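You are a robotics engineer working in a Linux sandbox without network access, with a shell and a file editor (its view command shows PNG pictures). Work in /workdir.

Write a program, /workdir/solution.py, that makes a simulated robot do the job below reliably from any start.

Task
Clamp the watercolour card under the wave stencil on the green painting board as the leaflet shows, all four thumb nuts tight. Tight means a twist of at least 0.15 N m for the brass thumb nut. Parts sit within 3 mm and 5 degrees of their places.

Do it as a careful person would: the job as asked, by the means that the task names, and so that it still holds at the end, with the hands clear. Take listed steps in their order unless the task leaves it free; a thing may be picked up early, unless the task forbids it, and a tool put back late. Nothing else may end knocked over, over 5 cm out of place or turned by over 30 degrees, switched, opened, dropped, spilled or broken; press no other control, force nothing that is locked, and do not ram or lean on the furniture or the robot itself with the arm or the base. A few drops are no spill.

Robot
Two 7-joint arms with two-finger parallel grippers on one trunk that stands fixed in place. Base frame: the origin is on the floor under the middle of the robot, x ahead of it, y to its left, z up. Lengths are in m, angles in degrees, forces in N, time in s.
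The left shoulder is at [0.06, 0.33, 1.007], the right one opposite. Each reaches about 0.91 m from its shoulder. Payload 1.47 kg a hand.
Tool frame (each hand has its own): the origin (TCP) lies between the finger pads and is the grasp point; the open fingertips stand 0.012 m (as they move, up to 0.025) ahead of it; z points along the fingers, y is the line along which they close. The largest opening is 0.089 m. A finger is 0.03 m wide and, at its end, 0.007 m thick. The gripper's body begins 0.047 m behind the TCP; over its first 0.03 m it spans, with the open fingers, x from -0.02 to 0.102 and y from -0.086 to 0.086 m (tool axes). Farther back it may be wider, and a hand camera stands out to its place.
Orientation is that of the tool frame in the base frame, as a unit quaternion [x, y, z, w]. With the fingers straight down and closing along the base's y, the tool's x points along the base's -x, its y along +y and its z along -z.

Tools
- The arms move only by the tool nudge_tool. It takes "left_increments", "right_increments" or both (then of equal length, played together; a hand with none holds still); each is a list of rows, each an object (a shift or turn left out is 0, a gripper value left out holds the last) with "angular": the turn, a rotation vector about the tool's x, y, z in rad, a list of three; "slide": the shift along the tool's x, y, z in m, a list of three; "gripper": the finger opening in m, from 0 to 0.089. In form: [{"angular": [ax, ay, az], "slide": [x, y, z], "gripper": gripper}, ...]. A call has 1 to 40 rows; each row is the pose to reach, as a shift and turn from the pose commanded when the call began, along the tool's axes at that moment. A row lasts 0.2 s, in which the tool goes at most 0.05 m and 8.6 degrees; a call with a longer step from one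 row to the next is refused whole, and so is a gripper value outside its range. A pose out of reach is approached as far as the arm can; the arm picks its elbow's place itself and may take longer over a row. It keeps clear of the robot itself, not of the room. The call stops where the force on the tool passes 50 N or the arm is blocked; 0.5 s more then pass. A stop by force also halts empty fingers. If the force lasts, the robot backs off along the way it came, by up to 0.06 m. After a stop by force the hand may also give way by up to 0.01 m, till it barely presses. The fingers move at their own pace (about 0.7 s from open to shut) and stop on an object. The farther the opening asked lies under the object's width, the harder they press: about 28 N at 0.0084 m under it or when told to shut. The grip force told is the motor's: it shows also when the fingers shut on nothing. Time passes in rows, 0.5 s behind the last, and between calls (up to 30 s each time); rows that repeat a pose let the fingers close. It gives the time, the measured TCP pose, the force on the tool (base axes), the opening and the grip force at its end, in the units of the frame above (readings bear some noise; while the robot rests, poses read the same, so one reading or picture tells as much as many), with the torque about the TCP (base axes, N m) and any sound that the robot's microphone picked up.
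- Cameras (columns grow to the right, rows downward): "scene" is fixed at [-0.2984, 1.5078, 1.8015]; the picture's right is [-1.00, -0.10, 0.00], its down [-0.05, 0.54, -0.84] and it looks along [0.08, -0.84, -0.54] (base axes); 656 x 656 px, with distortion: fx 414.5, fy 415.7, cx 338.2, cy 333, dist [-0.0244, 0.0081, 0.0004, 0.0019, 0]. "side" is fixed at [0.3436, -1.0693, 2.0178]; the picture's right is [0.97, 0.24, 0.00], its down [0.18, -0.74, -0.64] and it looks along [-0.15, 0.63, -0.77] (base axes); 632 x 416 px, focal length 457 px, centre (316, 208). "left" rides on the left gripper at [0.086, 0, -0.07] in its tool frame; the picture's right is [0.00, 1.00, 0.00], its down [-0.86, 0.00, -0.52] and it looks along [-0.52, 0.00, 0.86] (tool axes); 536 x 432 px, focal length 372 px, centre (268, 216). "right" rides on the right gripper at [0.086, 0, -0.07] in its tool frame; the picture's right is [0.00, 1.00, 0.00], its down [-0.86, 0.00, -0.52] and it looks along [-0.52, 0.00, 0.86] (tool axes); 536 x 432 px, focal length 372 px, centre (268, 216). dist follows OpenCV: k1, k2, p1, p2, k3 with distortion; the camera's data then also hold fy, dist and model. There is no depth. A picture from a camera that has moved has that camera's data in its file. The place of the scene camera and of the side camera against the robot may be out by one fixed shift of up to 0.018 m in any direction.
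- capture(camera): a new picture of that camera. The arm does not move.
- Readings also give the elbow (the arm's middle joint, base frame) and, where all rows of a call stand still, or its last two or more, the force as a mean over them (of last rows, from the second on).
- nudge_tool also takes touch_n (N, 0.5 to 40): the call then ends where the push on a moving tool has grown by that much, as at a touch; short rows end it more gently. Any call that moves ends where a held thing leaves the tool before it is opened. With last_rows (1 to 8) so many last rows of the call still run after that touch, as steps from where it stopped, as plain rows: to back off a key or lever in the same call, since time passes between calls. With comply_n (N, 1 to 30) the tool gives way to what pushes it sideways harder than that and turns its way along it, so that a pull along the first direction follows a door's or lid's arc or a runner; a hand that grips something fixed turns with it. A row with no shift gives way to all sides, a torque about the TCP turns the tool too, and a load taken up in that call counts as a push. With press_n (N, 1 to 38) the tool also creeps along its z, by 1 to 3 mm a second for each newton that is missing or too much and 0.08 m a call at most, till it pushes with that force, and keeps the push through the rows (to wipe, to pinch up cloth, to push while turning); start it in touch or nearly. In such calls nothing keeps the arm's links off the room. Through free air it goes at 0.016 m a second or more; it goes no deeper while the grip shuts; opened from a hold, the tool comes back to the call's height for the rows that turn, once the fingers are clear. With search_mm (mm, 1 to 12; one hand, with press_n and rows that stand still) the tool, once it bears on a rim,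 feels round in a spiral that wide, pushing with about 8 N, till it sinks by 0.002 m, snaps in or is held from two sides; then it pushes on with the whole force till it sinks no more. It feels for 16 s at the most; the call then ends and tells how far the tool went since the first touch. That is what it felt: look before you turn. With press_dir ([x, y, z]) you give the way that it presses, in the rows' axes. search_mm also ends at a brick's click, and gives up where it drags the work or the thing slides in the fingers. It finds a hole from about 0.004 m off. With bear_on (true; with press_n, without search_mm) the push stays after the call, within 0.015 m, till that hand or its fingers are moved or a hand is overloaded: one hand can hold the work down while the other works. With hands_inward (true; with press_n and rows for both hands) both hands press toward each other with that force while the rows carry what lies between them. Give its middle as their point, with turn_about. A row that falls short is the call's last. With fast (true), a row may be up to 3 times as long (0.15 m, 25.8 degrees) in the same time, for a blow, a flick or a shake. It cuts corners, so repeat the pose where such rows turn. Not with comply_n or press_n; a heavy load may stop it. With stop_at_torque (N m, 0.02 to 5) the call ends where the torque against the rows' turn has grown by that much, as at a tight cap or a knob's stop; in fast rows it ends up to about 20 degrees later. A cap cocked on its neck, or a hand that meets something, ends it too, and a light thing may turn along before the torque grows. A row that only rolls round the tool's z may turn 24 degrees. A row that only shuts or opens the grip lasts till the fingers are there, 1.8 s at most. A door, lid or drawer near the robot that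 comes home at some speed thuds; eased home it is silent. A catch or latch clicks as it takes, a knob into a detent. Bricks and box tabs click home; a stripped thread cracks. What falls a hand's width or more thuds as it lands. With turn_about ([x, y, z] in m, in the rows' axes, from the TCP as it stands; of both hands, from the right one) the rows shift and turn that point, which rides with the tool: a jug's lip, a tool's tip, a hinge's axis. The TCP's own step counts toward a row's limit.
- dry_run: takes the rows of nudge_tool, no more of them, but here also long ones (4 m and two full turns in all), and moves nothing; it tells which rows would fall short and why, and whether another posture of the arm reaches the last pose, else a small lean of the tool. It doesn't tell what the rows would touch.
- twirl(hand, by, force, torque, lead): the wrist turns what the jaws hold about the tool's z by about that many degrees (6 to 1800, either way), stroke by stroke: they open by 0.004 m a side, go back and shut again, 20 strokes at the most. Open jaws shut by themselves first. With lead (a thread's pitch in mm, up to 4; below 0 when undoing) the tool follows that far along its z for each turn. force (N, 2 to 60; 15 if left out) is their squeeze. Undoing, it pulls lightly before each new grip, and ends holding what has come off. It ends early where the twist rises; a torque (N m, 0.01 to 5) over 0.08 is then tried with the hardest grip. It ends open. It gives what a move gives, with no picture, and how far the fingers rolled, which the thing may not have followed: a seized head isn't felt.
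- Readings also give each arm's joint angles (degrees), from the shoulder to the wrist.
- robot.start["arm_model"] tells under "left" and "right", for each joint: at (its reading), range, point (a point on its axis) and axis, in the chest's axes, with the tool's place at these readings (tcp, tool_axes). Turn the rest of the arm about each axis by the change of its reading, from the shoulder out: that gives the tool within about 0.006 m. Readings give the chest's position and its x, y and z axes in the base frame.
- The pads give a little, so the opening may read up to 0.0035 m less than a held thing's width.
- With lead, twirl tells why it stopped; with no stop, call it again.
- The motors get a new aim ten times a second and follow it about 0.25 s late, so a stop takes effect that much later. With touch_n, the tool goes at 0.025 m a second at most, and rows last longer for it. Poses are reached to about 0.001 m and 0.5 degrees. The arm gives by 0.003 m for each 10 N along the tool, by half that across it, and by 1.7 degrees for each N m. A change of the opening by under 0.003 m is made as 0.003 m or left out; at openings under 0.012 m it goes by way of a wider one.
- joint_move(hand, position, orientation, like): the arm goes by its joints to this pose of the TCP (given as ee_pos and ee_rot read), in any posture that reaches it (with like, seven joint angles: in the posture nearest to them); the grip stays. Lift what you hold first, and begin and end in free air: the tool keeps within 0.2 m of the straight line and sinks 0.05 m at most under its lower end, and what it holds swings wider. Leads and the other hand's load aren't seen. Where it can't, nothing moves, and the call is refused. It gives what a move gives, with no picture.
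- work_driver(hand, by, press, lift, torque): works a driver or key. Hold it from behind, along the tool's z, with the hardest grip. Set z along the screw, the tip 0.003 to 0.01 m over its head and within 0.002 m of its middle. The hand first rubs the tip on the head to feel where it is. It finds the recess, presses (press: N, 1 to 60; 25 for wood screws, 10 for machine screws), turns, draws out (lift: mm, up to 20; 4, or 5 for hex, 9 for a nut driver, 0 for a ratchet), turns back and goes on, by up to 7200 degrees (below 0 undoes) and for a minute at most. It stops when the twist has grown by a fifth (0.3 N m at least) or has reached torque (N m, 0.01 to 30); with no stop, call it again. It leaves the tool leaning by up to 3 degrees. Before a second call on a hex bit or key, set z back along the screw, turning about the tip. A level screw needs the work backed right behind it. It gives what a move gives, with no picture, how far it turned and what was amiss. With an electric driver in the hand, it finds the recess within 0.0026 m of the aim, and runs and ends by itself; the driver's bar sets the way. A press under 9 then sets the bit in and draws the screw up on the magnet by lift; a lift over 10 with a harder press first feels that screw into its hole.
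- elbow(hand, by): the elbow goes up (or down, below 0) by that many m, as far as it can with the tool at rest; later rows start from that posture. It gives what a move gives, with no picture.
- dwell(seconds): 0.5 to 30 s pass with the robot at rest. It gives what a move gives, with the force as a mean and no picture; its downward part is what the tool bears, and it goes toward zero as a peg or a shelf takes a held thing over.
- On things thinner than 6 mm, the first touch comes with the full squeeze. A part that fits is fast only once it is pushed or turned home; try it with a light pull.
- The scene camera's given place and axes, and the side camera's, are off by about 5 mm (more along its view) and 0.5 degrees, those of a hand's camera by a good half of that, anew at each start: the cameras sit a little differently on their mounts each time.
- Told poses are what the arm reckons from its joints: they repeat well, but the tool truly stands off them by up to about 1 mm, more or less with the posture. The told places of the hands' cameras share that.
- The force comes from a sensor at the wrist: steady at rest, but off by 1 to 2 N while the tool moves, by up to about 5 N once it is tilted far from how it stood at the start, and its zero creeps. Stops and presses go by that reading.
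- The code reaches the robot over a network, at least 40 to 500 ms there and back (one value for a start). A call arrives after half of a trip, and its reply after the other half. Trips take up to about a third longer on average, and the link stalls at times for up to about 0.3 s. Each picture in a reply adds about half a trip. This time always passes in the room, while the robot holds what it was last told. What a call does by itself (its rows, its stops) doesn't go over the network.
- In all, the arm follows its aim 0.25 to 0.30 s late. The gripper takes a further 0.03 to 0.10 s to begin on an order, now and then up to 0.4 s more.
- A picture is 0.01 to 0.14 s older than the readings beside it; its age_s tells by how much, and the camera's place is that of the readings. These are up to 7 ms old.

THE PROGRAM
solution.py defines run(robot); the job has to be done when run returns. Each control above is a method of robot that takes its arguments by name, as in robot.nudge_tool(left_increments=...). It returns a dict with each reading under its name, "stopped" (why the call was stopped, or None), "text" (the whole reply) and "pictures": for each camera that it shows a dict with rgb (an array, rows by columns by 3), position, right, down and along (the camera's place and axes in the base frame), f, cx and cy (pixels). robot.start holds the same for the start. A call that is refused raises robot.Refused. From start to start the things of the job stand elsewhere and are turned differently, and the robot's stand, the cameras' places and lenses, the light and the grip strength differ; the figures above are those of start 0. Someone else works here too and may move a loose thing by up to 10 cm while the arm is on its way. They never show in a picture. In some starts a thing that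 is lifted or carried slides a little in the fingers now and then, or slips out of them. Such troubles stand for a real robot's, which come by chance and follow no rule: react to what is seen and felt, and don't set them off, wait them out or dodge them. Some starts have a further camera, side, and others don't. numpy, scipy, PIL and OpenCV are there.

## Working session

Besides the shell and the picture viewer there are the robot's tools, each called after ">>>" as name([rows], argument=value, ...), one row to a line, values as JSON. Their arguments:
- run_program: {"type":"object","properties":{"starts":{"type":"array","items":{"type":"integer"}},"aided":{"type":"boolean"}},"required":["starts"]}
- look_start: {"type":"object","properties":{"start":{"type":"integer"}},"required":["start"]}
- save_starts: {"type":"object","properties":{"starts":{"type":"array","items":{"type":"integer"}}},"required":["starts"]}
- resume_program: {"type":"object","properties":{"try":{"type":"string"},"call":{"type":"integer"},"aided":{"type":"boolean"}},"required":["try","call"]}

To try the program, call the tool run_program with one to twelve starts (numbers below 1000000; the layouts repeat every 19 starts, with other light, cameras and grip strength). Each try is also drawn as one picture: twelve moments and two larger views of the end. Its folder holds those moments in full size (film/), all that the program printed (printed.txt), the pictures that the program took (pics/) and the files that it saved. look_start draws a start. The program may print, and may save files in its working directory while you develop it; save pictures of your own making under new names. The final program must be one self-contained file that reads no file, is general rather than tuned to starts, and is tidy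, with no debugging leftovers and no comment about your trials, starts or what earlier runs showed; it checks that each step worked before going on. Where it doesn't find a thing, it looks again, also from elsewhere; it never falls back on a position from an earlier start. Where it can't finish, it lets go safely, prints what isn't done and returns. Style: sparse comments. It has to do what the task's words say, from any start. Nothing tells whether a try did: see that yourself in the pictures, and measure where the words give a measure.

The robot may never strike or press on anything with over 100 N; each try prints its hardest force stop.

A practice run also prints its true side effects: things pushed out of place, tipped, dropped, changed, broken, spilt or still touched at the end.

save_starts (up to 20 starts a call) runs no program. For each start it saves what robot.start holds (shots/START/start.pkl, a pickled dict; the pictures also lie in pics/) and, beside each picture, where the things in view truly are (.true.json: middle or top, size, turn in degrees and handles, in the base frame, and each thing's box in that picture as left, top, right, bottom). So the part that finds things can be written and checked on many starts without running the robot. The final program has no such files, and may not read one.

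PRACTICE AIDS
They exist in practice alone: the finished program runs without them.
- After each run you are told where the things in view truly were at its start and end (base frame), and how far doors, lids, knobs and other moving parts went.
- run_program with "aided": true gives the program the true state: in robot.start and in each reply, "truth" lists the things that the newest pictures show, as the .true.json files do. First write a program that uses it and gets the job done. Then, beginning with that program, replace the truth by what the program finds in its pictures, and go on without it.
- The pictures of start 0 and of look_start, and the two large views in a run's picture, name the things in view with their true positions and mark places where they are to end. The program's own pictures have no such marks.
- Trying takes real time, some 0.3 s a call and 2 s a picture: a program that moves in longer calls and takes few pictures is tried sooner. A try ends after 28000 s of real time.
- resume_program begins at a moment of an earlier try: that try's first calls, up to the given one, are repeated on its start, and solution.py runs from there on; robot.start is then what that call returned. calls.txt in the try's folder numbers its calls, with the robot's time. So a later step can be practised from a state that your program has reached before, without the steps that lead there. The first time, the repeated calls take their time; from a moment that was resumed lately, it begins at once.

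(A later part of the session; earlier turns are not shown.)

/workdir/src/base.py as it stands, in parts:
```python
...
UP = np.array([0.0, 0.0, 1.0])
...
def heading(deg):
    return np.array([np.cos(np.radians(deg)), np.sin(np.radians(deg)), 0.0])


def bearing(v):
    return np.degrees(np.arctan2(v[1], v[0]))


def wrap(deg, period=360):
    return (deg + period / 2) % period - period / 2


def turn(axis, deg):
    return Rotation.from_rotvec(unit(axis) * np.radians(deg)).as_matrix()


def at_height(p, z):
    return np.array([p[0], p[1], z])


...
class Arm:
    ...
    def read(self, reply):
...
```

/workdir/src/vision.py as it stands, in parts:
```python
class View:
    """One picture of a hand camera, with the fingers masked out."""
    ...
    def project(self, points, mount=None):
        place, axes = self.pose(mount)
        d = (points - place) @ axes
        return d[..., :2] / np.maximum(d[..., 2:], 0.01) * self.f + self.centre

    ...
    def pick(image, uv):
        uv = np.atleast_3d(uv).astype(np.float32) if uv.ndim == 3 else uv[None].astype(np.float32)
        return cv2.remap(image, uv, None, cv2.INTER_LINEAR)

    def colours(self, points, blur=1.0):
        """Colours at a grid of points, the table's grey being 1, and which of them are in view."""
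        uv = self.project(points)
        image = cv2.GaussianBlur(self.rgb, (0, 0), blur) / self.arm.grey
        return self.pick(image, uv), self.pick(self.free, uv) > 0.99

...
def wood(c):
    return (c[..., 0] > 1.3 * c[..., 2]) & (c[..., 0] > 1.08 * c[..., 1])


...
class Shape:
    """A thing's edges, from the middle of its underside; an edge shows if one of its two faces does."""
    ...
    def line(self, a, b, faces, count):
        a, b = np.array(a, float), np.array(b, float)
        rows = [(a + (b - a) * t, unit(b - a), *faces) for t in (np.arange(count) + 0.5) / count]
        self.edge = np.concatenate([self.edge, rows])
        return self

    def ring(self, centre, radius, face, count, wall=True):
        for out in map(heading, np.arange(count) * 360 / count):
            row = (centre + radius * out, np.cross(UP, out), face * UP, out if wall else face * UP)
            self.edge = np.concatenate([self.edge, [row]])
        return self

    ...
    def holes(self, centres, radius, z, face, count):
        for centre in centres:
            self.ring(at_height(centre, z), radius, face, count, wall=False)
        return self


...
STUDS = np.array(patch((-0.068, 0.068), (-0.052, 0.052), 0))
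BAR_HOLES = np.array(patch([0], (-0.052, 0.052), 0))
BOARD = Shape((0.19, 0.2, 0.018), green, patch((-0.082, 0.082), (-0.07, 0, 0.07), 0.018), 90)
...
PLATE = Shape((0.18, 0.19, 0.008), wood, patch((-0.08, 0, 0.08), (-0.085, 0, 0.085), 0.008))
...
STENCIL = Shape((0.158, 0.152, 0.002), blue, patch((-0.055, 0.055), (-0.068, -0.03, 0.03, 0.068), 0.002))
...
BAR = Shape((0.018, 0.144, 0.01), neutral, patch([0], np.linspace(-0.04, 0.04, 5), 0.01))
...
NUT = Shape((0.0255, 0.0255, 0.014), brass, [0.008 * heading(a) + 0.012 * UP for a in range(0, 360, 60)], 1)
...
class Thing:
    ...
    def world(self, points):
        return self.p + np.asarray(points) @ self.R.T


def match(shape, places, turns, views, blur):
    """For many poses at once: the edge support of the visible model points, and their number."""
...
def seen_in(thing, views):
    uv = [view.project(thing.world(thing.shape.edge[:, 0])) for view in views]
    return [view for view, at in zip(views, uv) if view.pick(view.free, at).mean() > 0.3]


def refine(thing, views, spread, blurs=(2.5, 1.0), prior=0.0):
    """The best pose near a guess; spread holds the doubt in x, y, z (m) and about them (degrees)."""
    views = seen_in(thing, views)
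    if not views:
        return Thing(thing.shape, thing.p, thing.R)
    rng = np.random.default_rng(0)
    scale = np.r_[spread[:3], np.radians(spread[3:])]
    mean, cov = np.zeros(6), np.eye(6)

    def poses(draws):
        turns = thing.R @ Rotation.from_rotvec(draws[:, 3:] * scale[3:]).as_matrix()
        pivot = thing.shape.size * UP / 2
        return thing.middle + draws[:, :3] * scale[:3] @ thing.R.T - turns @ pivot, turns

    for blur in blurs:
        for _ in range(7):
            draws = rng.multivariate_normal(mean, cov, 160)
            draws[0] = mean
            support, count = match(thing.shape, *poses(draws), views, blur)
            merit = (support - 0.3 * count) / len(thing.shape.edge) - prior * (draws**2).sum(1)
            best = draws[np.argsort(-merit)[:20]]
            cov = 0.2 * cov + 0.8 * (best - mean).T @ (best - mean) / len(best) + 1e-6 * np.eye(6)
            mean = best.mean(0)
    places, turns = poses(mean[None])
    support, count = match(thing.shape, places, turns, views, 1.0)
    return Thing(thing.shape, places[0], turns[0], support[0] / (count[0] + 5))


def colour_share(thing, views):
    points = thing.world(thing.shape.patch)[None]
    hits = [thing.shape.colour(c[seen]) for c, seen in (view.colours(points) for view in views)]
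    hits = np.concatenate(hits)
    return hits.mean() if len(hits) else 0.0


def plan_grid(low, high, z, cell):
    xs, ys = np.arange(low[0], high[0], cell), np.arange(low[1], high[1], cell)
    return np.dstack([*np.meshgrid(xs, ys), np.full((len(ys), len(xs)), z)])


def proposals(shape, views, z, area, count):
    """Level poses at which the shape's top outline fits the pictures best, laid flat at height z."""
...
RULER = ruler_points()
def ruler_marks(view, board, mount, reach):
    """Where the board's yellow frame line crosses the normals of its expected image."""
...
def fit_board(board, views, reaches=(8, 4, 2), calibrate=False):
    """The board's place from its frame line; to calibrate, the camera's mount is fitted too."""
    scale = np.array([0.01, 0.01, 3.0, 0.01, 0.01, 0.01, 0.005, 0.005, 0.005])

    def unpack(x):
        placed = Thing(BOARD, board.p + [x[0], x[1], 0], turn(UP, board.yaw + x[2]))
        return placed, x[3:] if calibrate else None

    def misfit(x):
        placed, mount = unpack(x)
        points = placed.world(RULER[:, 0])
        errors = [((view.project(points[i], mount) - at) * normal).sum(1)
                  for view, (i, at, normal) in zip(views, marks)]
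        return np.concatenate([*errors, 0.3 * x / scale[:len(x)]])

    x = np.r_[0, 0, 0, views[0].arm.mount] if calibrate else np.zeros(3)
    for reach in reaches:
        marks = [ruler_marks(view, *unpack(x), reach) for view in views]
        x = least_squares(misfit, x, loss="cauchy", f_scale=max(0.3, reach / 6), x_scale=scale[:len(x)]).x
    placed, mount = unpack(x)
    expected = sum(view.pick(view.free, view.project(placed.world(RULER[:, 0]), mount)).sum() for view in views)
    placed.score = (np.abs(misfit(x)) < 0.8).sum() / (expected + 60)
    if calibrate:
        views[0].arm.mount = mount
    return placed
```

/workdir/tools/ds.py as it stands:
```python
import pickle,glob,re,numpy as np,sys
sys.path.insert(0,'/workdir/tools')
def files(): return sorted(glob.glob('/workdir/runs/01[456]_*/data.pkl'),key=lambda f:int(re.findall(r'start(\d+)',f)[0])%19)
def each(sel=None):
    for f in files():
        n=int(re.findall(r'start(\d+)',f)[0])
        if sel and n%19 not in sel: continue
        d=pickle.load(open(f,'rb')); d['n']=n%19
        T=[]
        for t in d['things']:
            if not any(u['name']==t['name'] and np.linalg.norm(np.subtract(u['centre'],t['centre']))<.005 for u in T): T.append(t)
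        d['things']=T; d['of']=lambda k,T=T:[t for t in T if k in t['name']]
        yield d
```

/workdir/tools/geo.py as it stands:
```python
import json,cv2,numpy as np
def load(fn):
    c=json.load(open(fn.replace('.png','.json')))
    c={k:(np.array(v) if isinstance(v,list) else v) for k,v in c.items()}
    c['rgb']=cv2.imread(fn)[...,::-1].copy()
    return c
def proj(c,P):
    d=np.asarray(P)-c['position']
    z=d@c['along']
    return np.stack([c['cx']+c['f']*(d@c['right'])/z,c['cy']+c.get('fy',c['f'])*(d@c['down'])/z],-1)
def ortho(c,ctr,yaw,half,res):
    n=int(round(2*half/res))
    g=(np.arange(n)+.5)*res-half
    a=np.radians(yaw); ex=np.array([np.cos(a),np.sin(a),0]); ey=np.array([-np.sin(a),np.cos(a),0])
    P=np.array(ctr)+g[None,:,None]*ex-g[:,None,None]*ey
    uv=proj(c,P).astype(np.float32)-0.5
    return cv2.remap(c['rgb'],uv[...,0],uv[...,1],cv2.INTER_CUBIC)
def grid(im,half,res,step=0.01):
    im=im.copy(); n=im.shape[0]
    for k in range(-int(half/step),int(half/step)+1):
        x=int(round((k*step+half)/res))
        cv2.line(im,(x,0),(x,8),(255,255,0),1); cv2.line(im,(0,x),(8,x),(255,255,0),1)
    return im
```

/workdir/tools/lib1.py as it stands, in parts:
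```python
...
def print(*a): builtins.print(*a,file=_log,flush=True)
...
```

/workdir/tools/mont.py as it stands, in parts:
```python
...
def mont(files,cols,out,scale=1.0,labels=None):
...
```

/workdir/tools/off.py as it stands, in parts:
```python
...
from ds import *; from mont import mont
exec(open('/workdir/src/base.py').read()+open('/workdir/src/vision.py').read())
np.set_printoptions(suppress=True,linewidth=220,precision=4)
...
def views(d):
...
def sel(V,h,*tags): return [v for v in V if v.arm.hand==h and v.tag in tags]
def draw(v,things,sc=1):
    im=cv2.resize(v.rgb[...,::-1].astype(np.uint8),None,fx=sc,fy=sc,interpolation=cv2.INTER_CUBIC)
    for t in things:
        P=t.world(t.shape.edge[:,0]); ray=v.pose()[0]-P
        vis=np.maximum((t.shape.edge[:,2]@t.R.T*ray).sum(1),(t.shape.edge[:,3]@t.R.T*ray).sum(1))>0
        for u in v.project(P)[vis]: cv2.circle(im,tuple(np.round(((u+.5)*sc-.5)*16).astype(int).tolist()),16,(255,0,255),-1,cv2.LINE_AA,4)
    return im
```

```bash
cd /workdir; cat >> tools/off.py <<'EOF'
def calibrated(d):
    arms,V=views(d); cal=pickle.load(open('/workdir/view/cal.pkl','rb'))
    for h in arms: arms[h].mount=cal[d['n'],h]
    return arms,V
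def near(T,p): return min(T,key=lambda t:np.linalg.norm(np.array(t['centre'])-p))
AREA=((.35,-.65),(1.0,.5))
EOF
cat > tools/t1.py <<'EOF'
from off import *
cal={}
for d in each():
    arms,V=views(d); t0=time.time(); tb=d['of']('green')[0]
    S=[v for v in V if v.tag=='survey']
    b=refine(proposals(BOARD,S,.74,AREA,1)[0],S,(.004,.004,0,0,0,2))
    out=f"{d['n']:2d}"
    for h in arms:
        c=[]
        for k in (0,90):
            arms[h].mount=np.zeros(6)
            c.append((fit_board(Thing(BOARD,b.p,turn(UP,b.yaw+k)),seen_in(b,sel(V,h,'survey')),(10,5,3,2),True),arms[h].mount))
        k,arms[h].mount=max(c,key=lambda k:k[0].score)
        out+=f" | {h[0]} {c[0][0].score:.2f} {c[1][0].score:.2f} {((k.p-tb['centre'])[:2]*1e3).round(1)}"
        k=fit_board(k,seen_in(b,sel(V,h,'survey','board')),(12,6,3,2,2),True)
        out+=f" {k.score:.2f} {((k.p-tb['centre'])[:2]*1e3).round(1)} {wrap(k.yaw-tb['yaw'],180):.1f}"
        cal[d['n'],h]=arms[h].mount
    print(out)
pickle.dump(cal,open('/workdir/view/cal.pkl','wb'))
EOF
python3 tools/t1.py > view/t1.txt &
sleep 1; cat > tools/t2.py <<'EOF'
from off import *
for d in each():
    arms,V=calibrated(d); t0=time.time(); S=sel(V,'right','survey'); out=f"{d['n']:2d}"
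    for shape,name,n,spread in((NUT,'brass',7,(.002,.002,.004,20,20,0)),(BAR,'clamp bar',5,(.002,.003,.004,4,15,1.5))):
        pr=proposals(shape,S,.745,((.38,-.62),(1.0,.15)),n)
        for p in pr:
            t=near(d['of'](name),p.middle); e=np.linalg.norm((p.middle-t['centre'])[:2])
            r=refine(p,S,spread)
            if e<.008: out+=f"  [{p.score:.2f} {r.score:.2f} {colour_share(r,S):.1f} e{np.linalg.norm(r.middle-t['centre'])*1e3:.1f} {r.tilt:.0f}/{t['tilt']}]"
            else: out+=f"  X({p.score:.2f} {r.score:.2f} {colour_share(r,S):.1f})"
        out+='\n  '
    print(out[:-3],round(time.time()-t0,1))
EOF
wait; cut -c1-130 view/t1.txt; python3 tools/t2.py
```

```text
 0 | l 0.89 0.52 [-3.4 -0.4] 0.91 [ 1.9 -1.5] -0.2 | r 0.91 0.50 [   1.6 -273.6] 0.86 [   1.6 -273.2] -0.2
 1 | l 0.88 0.60 [1.4 3.8] 0.92 [-0.7  1.2] 0.1 | r 0.90 0.44 [-186.7  -89.8] 0.90 [-144.7 -137.2] 0.1
 2 | l 0.67 0.84 [ 4.4 -1.3] 0.91 [0.6 0.7] -0.1 | r 0.45 0.91 [-2.6  1. ] 0.92 [ 0.5 -0.5] 0.0
 3 | l 0.47 0.92 [ 2.  -0.7] 0.93 [-1.  -2.2] -0.1 | r 0.57 0.89 [-128.3    0.2] 0.56 [-125.6   -7.8] 0.0
 0  [0.57 0.59 1.0 e0.8 8/0]  [0.52 0.61 1.0 e1.7 10/0]  X(0.26 0.31 1.0)  [0.26 0.35 0.9 e3.1 18/46]  X(0.25 0.35 0.9)  [0.25 0.45 1.0 e1.5 40/42]  X(0.17 0.31 0.6)
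    [0.51 0.75 1.0 e1.0 0/0]  [0.49 0.75 1.0 e1.0 4/0]  X(0.26 0.37 1.0)  X(0.26 0.38 1.0)  X(0.25 0.39 1.0) 3.0
 1  [0.57 0.66 1.0 e1.0 6/0]  [0.51 0.69 1.0 e1.0 5/0]  [0.49 0.71 1.0 e0.9 3/0]  X(0.26 0.37 1.0)  X(0.24 0.37 1.0)  [0.21 0.38 0.9 e2.3 17/46]  X(0.21 0.33 0.8)
    [0.59 0.69 1.0 e0.3 0/0]  [0.58 0.73 1.0 e0.3 0/0]  X(0.31 0.40 1.0)  X(0.29 0.39 1.0)  X(0.27 0.37 1.0) 2.7
 2  [0.53 0.70 1.0 e0.5 4/0]  [0.48 0.65 1.0 e1.3 7/0]  [0.44 0.63 0.9 e20.2 24/15]  [0.37 0.65 1.0 e1.5 3/0]  X(0.24 0.34 1.0)  X(0.24 0.29 1.0)  X(0.23 0.31 1.0)
    [0.60 0.74 1.0 e0.8 1/0]  [0.58 0.72 1.0 e0.8 1/0]  X(0.32 0.40 1.0)  X(0.30 0.42 1.0)  X(0.28 0.36 1.0) 2.8
 3  [0.56 0.73 1.0 e1.0 6/0]  [0.55 0.66 1.0 e0.6 5/0]  [0.41 0.64 1.0 e1.4 4/0]  [0.38 0.60 1.0 e1.6 20/15]  X(0.27 0.31 1.0)  X(0.26 0.35 1.0)  X(0.25 0.33 1.0)
    [0.59 0.70 1.0 e0.9 1/0]  [0.56 0.70 1.0 e0.7 2/0]  X(0.29 0.39 1.0)  X(0.28 0.39 1.0)  X(0.28 0.40 1.0) 3.8
 4  [0.61 0.68 1.0 e0.5 5/0]  [0.60 0.67 1.0 e0.5 3/0]  [0.55 0.64 1.0 e0.9 3/0]  [0.42 0.71 1.0 e0.9 4/0]  X(0.26 0.35 1.0)  X(0.26 0.32 1.0)  X(0.25 0.33 1.0)
    [0.56 0.76 1.0 e0.8 1/0]  [0.56 0.77 1.0 e0.9 1/0]  X(0.35 0.44 1.0)  X(0.34 0.42 1.0)  X(0.30 0.41 1.0) 2.5
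 5  [0.58 0.70 1.0 e0.5 3/0]  [0.56 0.63 1.0 e1.5 10/0]  [0.55 0.71 1.0 e0.7 6/0]  [0.54 0.66 1.0 e0.8 8/0]  X(0.24 0.34 0.7)  X(0.18 0.27 1.0)  X(0.11 0.28 0.5)
    [0.53 0.70 1.0 e0.9 10/10]  [0.49 0.72 1.0 e0.5 1/0]  X(0.28 0.36 1.0)  X(0.27 0.33 1.0)  X(0.26 0.38 1.0) 2.9
 6  [0.59 0.71 1.0 e0.8 3/0]  [0.56 0.64 1.0 e0.7 2/0]  [0.47 0.73 1.0 e29.4 8/0]  [0.38 0.69 1.0 e2.0 4/0]  X(0.25 0.30 1.0)  X(0.24 0.30 1.0)  X(0.21 0.34 0.9)
    [0.61 0.70 1.0 e1.0 2/0]  [0.36 0.49 1.0 e2.2 23/29]  X(0.33 0.40 1.0)  X(0.29 0.40 1.0)  X(0.17 0.41 1.0) 2.9
 7  [0.29 0.34 0.8 e6.9 11/50]  [0.29 0.34 0.9 e6.9 13/14]  [0.27 0.39 1.0 e13.8 1/0]  [0.26 0.37 0.8 e4.4 3/0]  X(0.16 0.25 0.7)  X(0.16 0.27 0.7)  X(0.15 0.31 1.0)
    [0.30 0.45 1.0 e12.8 12/0]  [0.22 0.37 1.0 e14.5 1/0]  X(0.21 0.32 1.0)  X(0.20 0.26 1.0)  X(0.18 0.27 1.0) 2.7
 8  [0.53 0.76 1.0 e20.4 17/0]  [0.52 0.65 1.0 e0.8 17/14]  [0.45 0.67 1.0 e1.5 1/0]  [0.40 0.69 1.0 e0.9 4/0]  X(0.26 0.33 1.0)  X(0.24 0.35 0.9)  X(0.23 0.33 0.9)
    [0.62 0.75 1.0 e0.5 0/0]  [0.61 0.76 1.0 e0.6 0/0]  X(0.31 0.43 1.0)  X(0.30 0.41 1.0)  X(0.29 0.45 1.0) 3.0
 9  [0.54 0.69 1.0 e2.0 7/0]  [0.53 0.68 1.0 e1.7 5/0]  [0.38 0.70 1.0 e2.1 5/0]  X(0.26 0.31 1.0)  [0.24 0.40 1.0 e1.3 46/50]  X(0.23 0.35 1.0)  X(0.22 0.33 0.9)
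    [0.60 0.73 1.0 e1.1 3/0]  [0.57 0.76 1.0 e1.5 0/0]  X(0.32 0.41 1.0)  X(0.32 0.41 1.0)  X(0.29 0.42 1.0) 2.9
10  [0.58 0.67 1.0 e0.5 5/0]  [0.52 0.65 1.0 e0.7 4/0]  [0.52 0.66 1.0 e1.7 5/0]  [0.38 0.64 1.0 e1.3 3/0]  X(0.26 0.34 1.0)  X(0.25 0.30 1.0)  X(0.23 0.36 0.9)
    [0.54 0.77 1.0 e0.8 1/0]  [0.48 0.75 1.0 e0.7 2/0]  X(0.30 0.42 1.0)  X(0.28 0.42 1.0)  X(0.24 0.37 1.0) 3.2
11  [0.55 0.72 1.0 e1.5 3/0]  [0.49 0.62 1.0 e0.8 4/0]  [0.48 0.69 1.0 e0.7 1/0]  [0.48 0.68 1.0 e0.7 3/0]  X(0.25 0.32 1.0)  X(0.20 0.30 1.0)  X(0.19 0.36 0.8)
    [0.56 0.73 1.0 e1.5 3/0]  [0.46 0.73 1.0 e2.6 11/0]  X(0.27 0.38 1.0)  X(0.26 0.38 1.0)  X(0.26 0.42 1.0) 2.8
12  [0.60 0.65 1.0 e1.4 3/0]  [0.56 0.63 1.0 e0.4 4/0]  [0.49 0.65 1.0 e0.6 5/0]  [0.42 0.71 1.0 e1.6 5/0]  X(0.25 0.33 1.0)  X(0.24 0.37 1.0)  X(0.22 0.32 1.0)
    [0.53 0.67 1.0 e0.7 10/14]  [0.38 0.63 1.0 e0.2 5/5]  X(0.30 0.35 1.0)  X(0.28 0.66 1.0)  X(0.22 0.34 1.0) 2.7
13  [0.59 0.70 1.0 e1.0 4/0]  [0.57 0.70 1.0 e0.8 5/0]  [0.57 0.64 1.0 e1.6 6/0]  [0.56 0.69 1.0 e1.0 7/0]  X(0.25 0.31 1.0)  X(0.22 0.33 0.8)  X(0.20 0.28 1.0)
    [0.53 0.71 1.0 e0.7 3/0]  [0.34 0.59 1.0 e0.4 5/5]  X(0.28 0.38 1.0)  X(0.26 0.36 1.0)  X(0.21 0.69 1.0) 2.2
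14  [0.61 0.69 1.0 e1.2 5/0]  [0.58 0.63 1.0 e1.2 5/0]  [0.52 0.61 1.0 e0.6 3/0]  X(0.26 0.30 1.0)  [0.25 0.38 1.0 e5.9 15/46]  X(0.23 0.33 0.8)  X(0.19 0.30 0.7)
    [0.50 0.70 1.0 e1.0 3/0]  [0.47 0.66 1.0 e2.9 10/0]  X(0.29 0.38 1.0)  X(0.27 0.38 1.0)  X(0.23 0.44 1.0) 2.4
15  [0.53 0.63 1.0 e0.7 3/0]  [0.51 0.65 1.0 e1.1 3/0]  [0.43 0.71 1.0 e0.6 4/0]  X(0.25 0.30 1.0)  [0.24 0.44 0.9 e4.1 25/54]  X(0.18 0.32 1.0)  X(0.14 0.31 0.5)
    [0.48 0.73 1.0 e0.9 1/0]  [0.41 0.64 1.0 e1.4 7/9]  X(0.27 0.37 1.0)  X(0.26 0.35 1.0)  X(0.21 0.29 1.0) 2.0
16  [0.52 0.57 1.0 e1.9 8/0]  [0.49 0.69 1.0 e0.7 5/0]  [0.48 0.74 1.0 e31.0 19/0]  [0.41 0.66 1.0 e13.2 6/0]  X(0.25 0.31 1.0)  X(0.19 0.31 1.0)  X(0.18 0.34 0.5)
    [0.59 0.74 1.0 e0.8 2/0]  [0.54 0.73 1.0 e0.7 1/0]  X(0.28 0.42 1.0)  X(0.28 0.37 1.0)  X(0.27 0.37 1.0) 2.7
17  [0.53 0.66 1.0 e0.8 5/0]  [0.52 0.66 1.0 e0.6 5/0]  [0.49 0.74 1.0 e18.0 10/0]  [0.44 0.69 1.0 e0.7 5/0]  X(0.27 0.34 1.0)  X(0.26 0.31 1.0)  X(0.17 0.32 0.5)
    [0.50 0.68 1.0 e1.0 0/0]  [0.31 0.43 1.0 e0.7 28/37]  X(0.28 0.35 1.0)  X(0.28 0.35 1.0)  X(0.22 0.35 1.0) 3.0
18  [0.54 0.64 1.0 e0.8 4/0]  [0.49 0.73 1.0 e0.7 3/0]  [0.48 0.75 1.0 e24.8 19/0]  X(0.25 0.29 1.0)  X(0.25 0.36 1.0)  [0.25 0.44 0.9 e5.6 10/43]  X(0.21 0.30 1.0)
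    [0.49 0.71 1.0 e1.0 3/0]  [0.43 0.75 1.0 e0.6 0/0]  X(0.25 0.36 1.0)  X(0.23 0.30 1.0)  X(0.22 0.39 1.0) 2.2Traceback (most recent call last):
  File "/workdir/tools/t1.py", line 15, in <module>
    k=fit_board(k,seen_in(b,sel(V,h,'survey','board')),(12,6,3,2,2),True)
  File "<string>", line 431, in fit_board
IndexError: list index out of range
```

```bash
cd /workdir; python3 - <<'EOF'
s=open('src/vision.py').read()
old=s[s.index("    def misfit(x):"):s.index("    if calibrate:\n        views[0]")]
new='''    def misfit(x):
        placed, mount = unpack(x)
        points = placed.world(RULER[:, 0])
        return np.concatenate([((view.project(points[i], mount) - at) * normal).sum(1)
                               for view, (i, at, normal) in zip(views, marks)])

    def cost(x, soft):
        errors = misfit(x)
        return np.r_[np.sign(errors) * soft * np.sqrt(np.log1p((errors / soft) ** 2)), x / scale[:len(x)]]

    x = np.r_[0, 0, 0, views[0].arm.mount] if calibrate else np.zeros(3)
    for reach in reaches:
        marks = [ruler_marks(view, *unpack(x), reach) for view in views]
        x = least_squares(cost, x, x_scale=scale[:len(x)], args=(max(0.3, reach / 6),), max_nfev=30).x
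    placed, mount = unpack(x)
    expected = sum(view.pick(view.free, view.project(placed.world(RULER[:, 0]), mount)).sum() for view in views)
    placed.score = (np.abs(misfit(x)) < 0.8).sum() / (expected + 60)
'''
s=s.replace(old,new).replace("support - 0.3 * count","support - 0.35 * count")
s=s.replace("np.array([0.01, 0.01, 3.0, 0.01, 0.01, 0.01, 0.005, 0.005, 0.005])","np.array([0.01, 0.01, 3.0, 0.005, 0.005, 0.005, 0.003, 0.003, 0.005])")
open('src/vision.py','w').write(s)
EOF
python3 tools/t1.py | cut -c1-130
cat > tools/t3.py <<'EOF'
from off import *
ims=[]
for d in each():
    arms,V=calibrated(d); S=sel(V,'right','survey')
    for t,hv in zip(d['of']('brass'),sel(V,'right','nut')):
        if t['tilt']<5: continue
        out=f"{d['n']:2d} {t['tilt']}"
        for vs in(S,S+[hv]):
            c=[]
            for R in [np.eye(3)]+[turn(heading(a),45) for a in range(0,360,60)]+[turn([1,0,0],180)]:
                c.append(refine(Thing(NUT,np.array(t['centre'])+[.001,-.001,0]-R[:,2]*.007,R),vs,(.002,.002,.002,15,15,0),(1.5,1.0)))
            b=max(c,key=lambda k:k.score)
            out+=f" | {[round(float(k.score),2) for k in c]} e{np.linalg.norm(b.middle-t['centre'])*1e3:.1f} {b.tilt:.0f} @{bearing(b.R[:,2]):.0f}"
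        print(out)
        u=hv.project(b.middle).astype(int)*3; ims.append(cv2.copyMakeBorder(draw(hv,[b],3),150,150,150,150,0)[u[1]:u[1]+300,u[0]:u[0]+300])
mont(ims,6,'/workdir/view/a.png')
EOF
python3 tools/t3.py
```

```text
 0 | l 0.88 0.40 [ 1.7 -2.9] 0.90 [ 1.9 -1.5] -0.2 | r 0.90 0.56 [ 2.7 -3.7] 0.92 [ 0.7 -1.3] -0.2
 1 | l 0.86 0.59 [0.1 4.7] 0.91 [-0.7  1.1] 0.1 | r 0.89 0.37 [-2.6 -1.2] 0.92 [ 0.4 -0.2] 0.1
 2 | l 0.70 0.82 [ 3.3 -0.7] 0.90 [0.6 0.7] -0.1 | r 0.30 0.90 [-2.6  1.7] 0.91 [ 0.5 -0.5] 0.0
 3 | l 0.52 0.91 [ 2.3 -3.1] 0.93 [-1.  -2.2] -0.1 | r 0.43 0.88 [-0.6 -1. ] 0.92 [ 0.4 -0.4] 0.0
 4 | l 0.42 0.85 [ 1.3 -0.3] 0.88 [-0.3  2.8] -0.3 | r 0.64 0.87 [-0.1  0.8] 0.91 [0.2 1.1] -0.3
 5 | l 0.89 0.52 [2.2 1.6] 0.91 [ 2. -0.] -0.2 | r 0.90 0.42 [3.1 2.7] 0.89 [ 0.2 -1. ] -0.2
 6 | l 0.89 0.63 [-2.4  3.2] 0.91 [-0.4  0.8] 0.1 | r 0.91 0.63 [-0.5 -0.7] 0.93 [ 0.3 -0.3] -0.0
 7 | l 0.51 0.87 [ 1.8 -1.6] 0.92 [-0.2 -2.7] 0.1 | r 0.50 0.91 [-0.8 -1.6] 0.93 [ 0.1 -0.7] 0.2
 8 | l 0.84 0.65 [-2.4  1.4] 0.91 [-1.3 -0.5] -0.3 | r 0.88 0.60 [-1.5  2.1] 0.92 [0.2 0.8] -0.5
 9 | l 0.86 0.58 [2.4 2.1] 0.89 [0.8 1. ] 0.1 | r 0.91 0.51 [4.3 1.2] 0.93 [ 1.4 -0.5] 0.1
10 | l 0.57 0.88 [1.1 1.4] 0.91 [1.4 0.3] -0.6 | r 0.51 0.90 [-3.4  1.8] 0.92 [0.7 0.1] -0.5
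11 | l 0.91 0.48 [-0.4 -1.8] 0.92 [-0.6 -1.1] -0.5 | r 0.84 0.43 [-3.1  2.5] 0.90 [-0.5  0.3] -0.5
12 | l 0.62 0.79 [-0.4  1.6] 0.86 [-1.3  0.3] -0.4 | r 0.41 0.90 [1.6 3.1] 0.92 [ 0.1 -0.2] -0.5
13 | l 0.68 0.83 [-0.3  1.6] 0.88 [0.5 1.7] 0.4 | r 0.46 0.90 [-5.   0.4] 0.93 [0.3 0.3] 0.4
14 | l 0.90 0.61 [ 1.9 -2. ] 0.92 [ 0.6 -1.7] -0.4 | r 0.87 0.57 [ 0.8 -0.5] 0.89 [-0.5  0.1] -0.3
15 | l 0.63 0.88 [ 1.3 -0.4] 0.91 [ 0.4 -0.5] 0.4 | r 0.48 0.90 [-1.2 -3.9] 0.92 [-0.6  1. ] 0.4
16 | l 0.88 0.63 [-1.4 -0.5] 0.92 [1.3 0.9] -0.5 | r 0.87 0.50 [-1.4  1. ] 0.88 [0.3 0.4] -0.4
17 | l 0.51 0.88 [ 3.6 -1.5] 0.91 [ 0.6 -1.6] -0.1 | r 0.36 0.89 [-0.9 -0. ] 0.84 [-0.   0.5] 0.1
18 | l 0.89 0.54 [-3.2  0.8] 0.91 [-1.1 -0.9] 0.4 | r 0.91 0.31 [ 3.7 -1.1] 0.92 [-0.3 -0.3] 0.3
 0 46 | [0.34, 0.34, 0.36, 0.36, 0.37, 0.39, 0.36, 0.35] e18.8 42 @159 | [0.3, 0.3, 0.3, 0.3, 0.32, 0.39, 0.38, 0.34] e1.1 47 @169
 0 42 | [0.45, 0.45, 0.45, 0.45, 0.37, 0.37, 0.37, 0.43] e1.3 40 @-11 | [0.45, 0.45, 0.45, 0.45, 0.37, 0.37, 0.36, 0.43] e1.5 40 @-12
 1 46 | [0.38, 0.38, 0.37, 0.37, 0.38, 0.38, 0.39, 0.43] e9.3 164 @-176 | [0.34, 0.35, 0.34, 0.34, 0.35, 0.43, 0.44, 0.4] e1.0 49 @179
 2 15 | [0.62, 0.62, 0.56, 0.57, 0.63, 0.61, 0.61, 0.5] e14.8 22 @-14 | [0.63, 0.64, 0.61, 0.61, 0.63, 0.64, 0.63, 0.57] e1.3 15 @-76
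 3 15 | [0.6, 0.6, 0.6, 0.6, 0.6, 0.6, 0.6, 0.56] e1.6 19 @167 | [0.58, 0.58, 0.58, 0.58, 0.58, 0.58, 0.58, 0.53] e1.4 18 @171
 7 50 | [0.42, 0.42, 0.42, 0.39, 0.39, 0.39, 0.42, 0.47] e4.3 162 @72 | [0.39, 0.39, 0.39, 0.37, 0.39, 0.38, 0.39, 0.45] e4.5 162 @72
 7 14 | [0.55, 0.56, 0.55, 0.55, 0.55, 0.5, 0.5, 0.57] e1.3 163 @-8 | [0.56, 0.56, 0.56, 0.56, 0.56, 0.48, 0.56, 0.57] e2.9 157 @178
 8 14 | [0.66, 0.65, 0.66, 0.65, 0.65, 0.65, 0.66, 0.59] e1.0 16 @-108 | [0.62, 0.62, 0.62, 0.62, 0.62, 0.62, 0.62, 0.57] e1.0 16 @-104
 9 50 | [0.35, 0.34, 0.38, 0.36, 0.35, 0.4, 0.4, 0.36] e1.8 46 @174 | [0.34, 0.34, 0.34, 0.32, 0.34, 0.41, 0.41, 0.4] e1.9 48 @179
14 46 | [0.38, 0.38, 0.42, 0.42, 0.38, 0.38, 0.38, 0.43] e2.2 177 @14 | [0.37, 0.37, 0.42, 0.42, 0.37, 0.37, 0.37, 0.44] e2.1 176 @89
15 54 | [0.44, 0.37, 0.44, 0.44, 0.44, 0.44, 0.44, 0.51] e1.6 154 @-92 | [0.43, 0.36, 0.42, 0.43, 0.43, 0.42, 0.42, 0.51] e1.4 154 @-91
18 43 | [0.44, 0.44, 0.44, 0.44, 0.44, 0.44, 0.44, 0.5] e1.9 172 @134 | [0.4, 0.4, 0.4, 0.4, 0.4, 0.4, 0.4, 0.46] e2.0 173 @149
```

View /workdir/view/a.png

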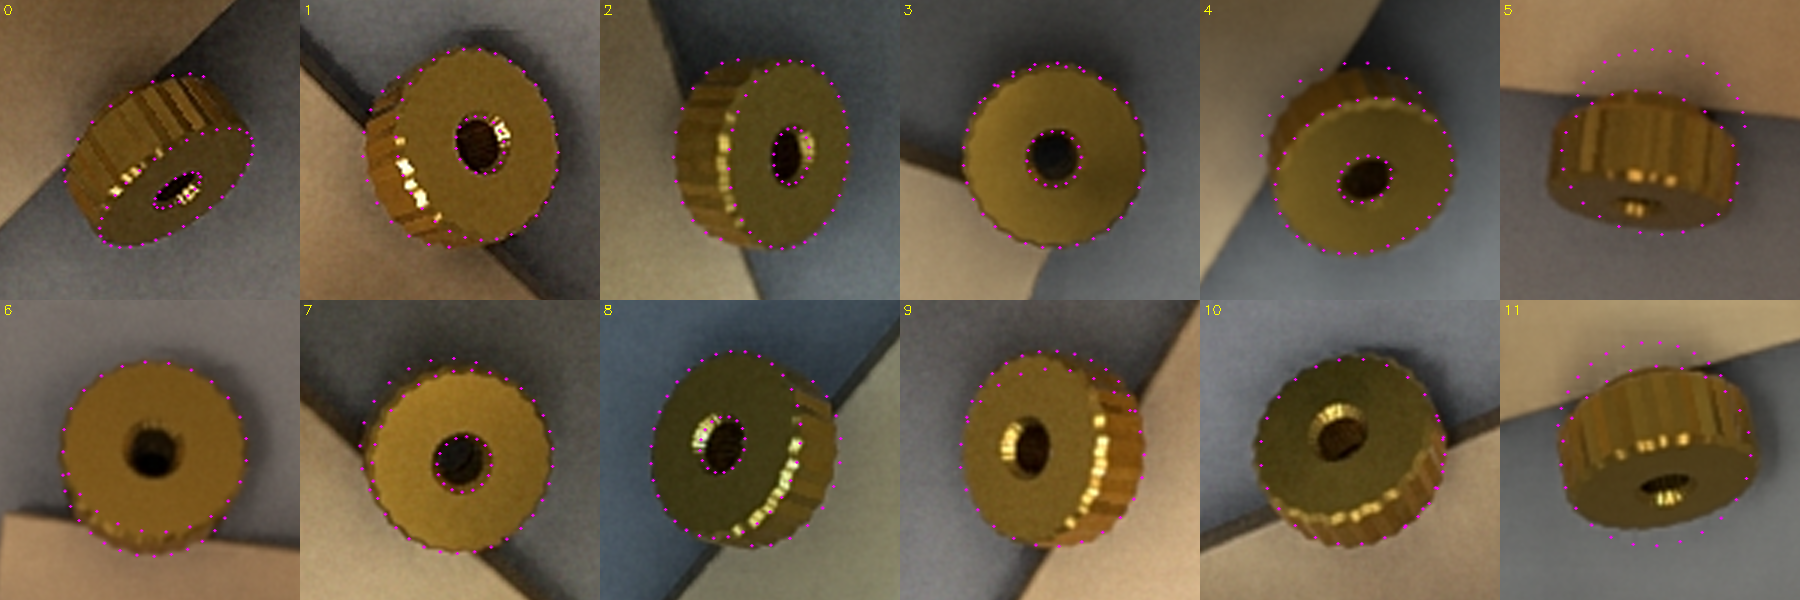

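```bash
cd /workdir; cat > tools/t4.py <<'EOF'
from off import *
acc={}
def prof(name,vals,mk,th,vs):
    r=[]
    for x in vals:
        s=Shape(th.shape.size,None,[0]); mk(s,x); a,b=match(s,th.p[None],th.R[None],vs,1.0); r.append((a[0],b[0]))
    acc.setdefault(name,[vals,0])[1]+=np.array(r)
E={'nut':[],'bar':[],'st':[],'pl':[]}
for d in each():
    arms,V=calibrated(d); S=sel(V,'right','survey')
    for t,hv in zip(d['of']('brass'),sel(V,'right','nut')):
        if t['tilt']>0: continue
        z=.748 if t['centre'][2]>.752 else .74
        b=refine(Thing(NUT,at_height(t['centre'],z),np.eye(3)),[hv],(.001,.001,0,0,0,0),(1.5,1.0))
        f=refine(b,S+[hv],(.001,.001,.002,5,5,0),(1.5,1.0)); E['nut'].append(np.r_[(f.p-b.p)*1e3,f.tilt,b.score,f.score])
        prof('nut rim',np.arange(.0116,.0134,.0002),lambda s,x:s.ring(.014*UP,x,1,32),b,[hv])
        prof('nut low',np.arange(.003,.0075,.0005),lambda s,x:s.ring(x*UP,.0126,-1,32),b,[hv])
        prof('nut hole',np.arange(.0028,.0046,.0002),lambda s,x:s.ring(.014*UP,x,1,32,False),b,[hv])
    for t,hv in zip(d['of']('clamp bar'),sel(V,'right','bar')):
        if t['tilt']>0: continue
        z=.748 if t['centre'][2]>.75 else .74
        b=refine(Thing(BAR,at_height(t['centre'],z),turn(UP,t['yaw'])),[hv],(.001,.001,0,0,0,1),(1.5,1.0))
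        f=refine(b,S+[hv],(.001,.001,.002,2,5,1),(1.5,1.0)); E['bar'].append(np.r_[(f.p-b.p)*1e3,f.tilt,b.score,f.score])
        prof('bar hole',np.arange(.0028,.0046,.0002),lambda s,x:s.holes(BAR_HOLES,x,.01,1,16),b,[hv])
        prof('bar w',np.arange(.008,.0098,.0002),lambda s,x:[s.line((k*x,-.07,.01),(k*x,.07,.01),(UP,UP),14) for k in(-1,1)],b,[hv])
        prof('bar l',np.arange(.071,.0728,.0002),lambda s,x:[s.line((-.007,k*x,.01),(.007,k*x,.01),(UP,UP),14) for k in(-1,1)],b,[hv])
    t=d['of']('wave')[0]; hv=sel(V,'left','stencil')[0]
    b=refine(Thing(STENCIL,at_height(t['centre'],.756),turn(UP,t['yaw'])),[hv],(.002,.002,0,0,0,1))
    f=refine(b,sel(V,'left','survey','card')+[hv],(.001,.001,.002,1,1,1),(1.5,1.0)); E['st'].append(np.r_[(f.p-b.p)*1e3,f.tilt,b.score,f.score])
    prof('st hole',np.arange(.0028,.0046,.0002),lambda s,x:s.holes(STUDS,x,.002,1,16),b,[hv])
    prof('st x',np.arange(.078,.0798,.0002),lambda s,x:[s.line((k*x,-.07,.002),(k*x,.07,.002),(UP,UP),14) for k in(-1,1)],b,[hv])
    prof('st y',np.arange(.075,.0768,.0002),lambda s,x:[s.line((-.07,k*x,.002),(.07,k*x,.002),(UP,UP),14) for k in(-1,1)],b,[hv])
    if d['n']==2:
        g=plan_grid((-.08,-.08),(.08,.08),.002,.0002); c,_=hv.colours(b.world(g),.5); im=(c[::-1,:,::-1]*110).clip(0,255).astype(np.uint8).copy()
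        for k in range(0,800,50): cv2.line(im,(k,0),(k,799),(0,255,255),1) if k==400 else cv2.line(im,(k,0),(k,12),(0,0,0),1); cv2.line(im,(0,k),(12,k),(0,0,0),1)
        cv2.imwrite('/workdir/view/a.png',im); print('yaw',b.yaw)
for k,(v,r) in acc.items(): print(k,(v*1e3).round(1),(r[:,0]/r[:,1]).round(2))
for k,e in E.items():
    if e: print(k,np.mean(e,0).round(2),np.std(e,0).round(2))
EOF
python3 tools/t4.py; ls runs/*/pics/*.png | wc -l; ls view start0/pics
```

```text
yaw -90.16489029161099
nut rim [11.6 11.8 12.  12.2 12.4 12.6 12.8 13.  13.2 13.4] [0.35 0.44 0.52 0.58 0.6  0.57 0.48 0.37 0.27 0.19]
nut low [3.  3.5 4.  4.5 5.  5.5 6.  6.5 7. ] [0.31 0.34 0.39 0.43 0.47 0.48 0.47 0.43 0.38]
nut hole [2.8 3.  3.2 3.4 3.6 3.8 4.  4.2 4.4] [0.3  0.39 0.47 0.54 0.6  0.61 0.58 0.51 0.41]
bar hole [2.8 3.  3.2 3.4 3.6 3.8 4.  4.2 4.4] [0.21 0.32 0.45 0.61 0.75 0.81 0.75 0.6  0.41]
bar w [8.  8.2 8.4 8.6 8.8 9.  9.2 9.4 9.6] [0.17 0.33 0.53 0.73 0.86 0.86 0.72 0.51 0.31]
bar l [71.  71.2 71.4 71.6 71.8 72.  72.2 72.4 72.6 72.8] [0.62 0.73 0.78 0.77 0.74 0.67 0.55 0.44 0.33 0.24]
st hole [2.8 3.  3.2 3.4 3.6 3.8 4.  4.2 4.4] [0.4  0.53 0.66 0.77 0.83 0.8  0.7  0.55 0.4 ]
st x [78.  78.2 78.4 78.6 78.8 79.  79.2 79.4 79.6] [0.41 0.5  0.6  0.72 0.82 0.87 0.87 0.8  0.71]
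st y [75.  75.2 75.4 75.6 75.8 76.  76.2 76.4 76.6] [0.32 0.44 0.57 0.69 0.79 0.85 0.87 0.82 0.73]
nut [-0.27  0.14 -0.69  4.29  0.52  0.64] [0.99 0.67 0.9  1.7  0.05 0.04]
bar [-0.08  0.05 -0.3   1.78  0.75  0.73] [0.35 0.28 0.33 1.64 0.03 0.03]
st [-0.01  0.06 -0.05  0.16  0.8   0.82] [0.17 0.16 0.16 0.09 0.01 0.01]
810
start0/pics:
000_left.json
000_left.png
000_right.json
000_right.png
000_scene.json
000_scene.png
000_side.json
000_side.png

view:
a.png
b.png
cal.pkl
layouts.png
t1.txt
```

View /workdir/view/a.png

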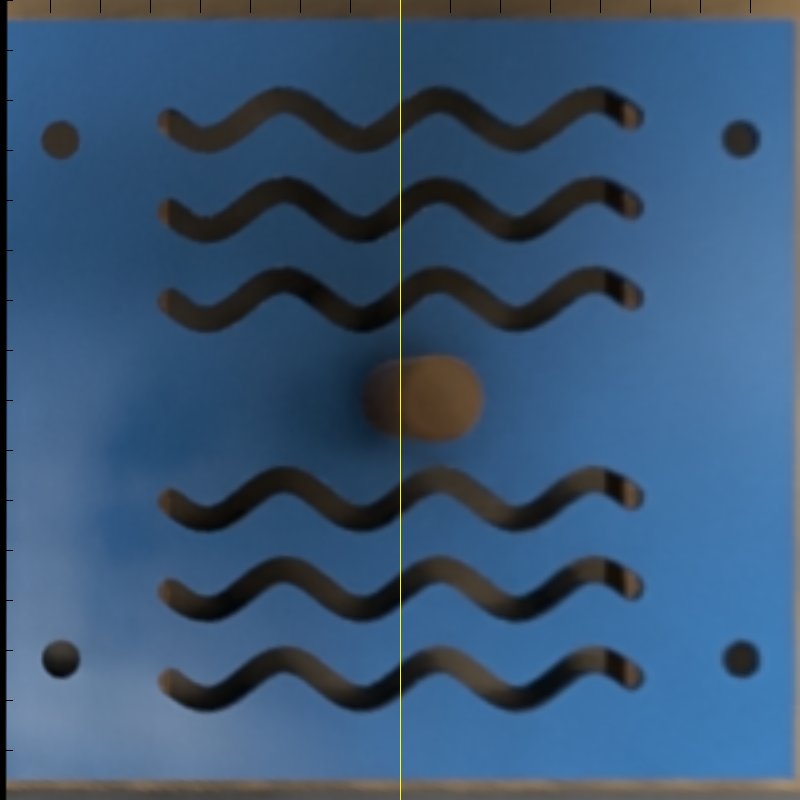

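```bash
cd /workdir; cat > tools/t5.py <<'EOF'
from off import *
d=next(each([2])); arms,V=calibrated(d); t=d['of']('stencil rest')[0]; ims=[]
b=Thing(PLATE,at_height(t['centre'],.74),turn(UP,t['yaw']))
def orth(v,z):
    g=plan_grid((-.11,-.12),(.11,.13),z,.0004); c,_=v.colours(b.world(g),.5); im=(c[::-1,:,::-1]*110).clip(0,255).astype(np.uint8).copy()
    for k in range(0,630,25): cv2.line(im,(k,0),(k,6+10*(k%125==25)),(0,255,255),1); cv2.line(im,(0,k),(6+10*(k%125==75),k),(0,255,255),1)
    return im
vs=sel(V,'left','survey'); ims=[orth(vs[0],.028),orth(vs[1],.028)]
import geo
for f in sorted(glob.glob('/workdir/runs/01[01]_start2/pics/*_left.png')):
    c=geo.load(f); v=View(arms['left'],c,np.zeros(3),np.eye(3),.089); v.free[:]=1
    g=plan_grid((-.09,-.1),(.09,.08),.016,.004); col,seen=v.colours(b.world(g)); 
    if (wood(col)&seen).mean()>.55: print(f,(wood(col)&seen).mean()); best=v
try: ims.append(orth(best,.016))
except NameError: pass
mont(ims,3,'/workdir/view/a.png')
EOF
python3 tools/t5.py; ls runs/011_start2/film
```

```text
00_0s.png
01_22s.png
02_34s.png
03_53s.png
04_80s.png
05_93s.png
06_118s.png
07_134s.png
08_158s.png
09_256s.png
10_342s.png
11_395s.png
```

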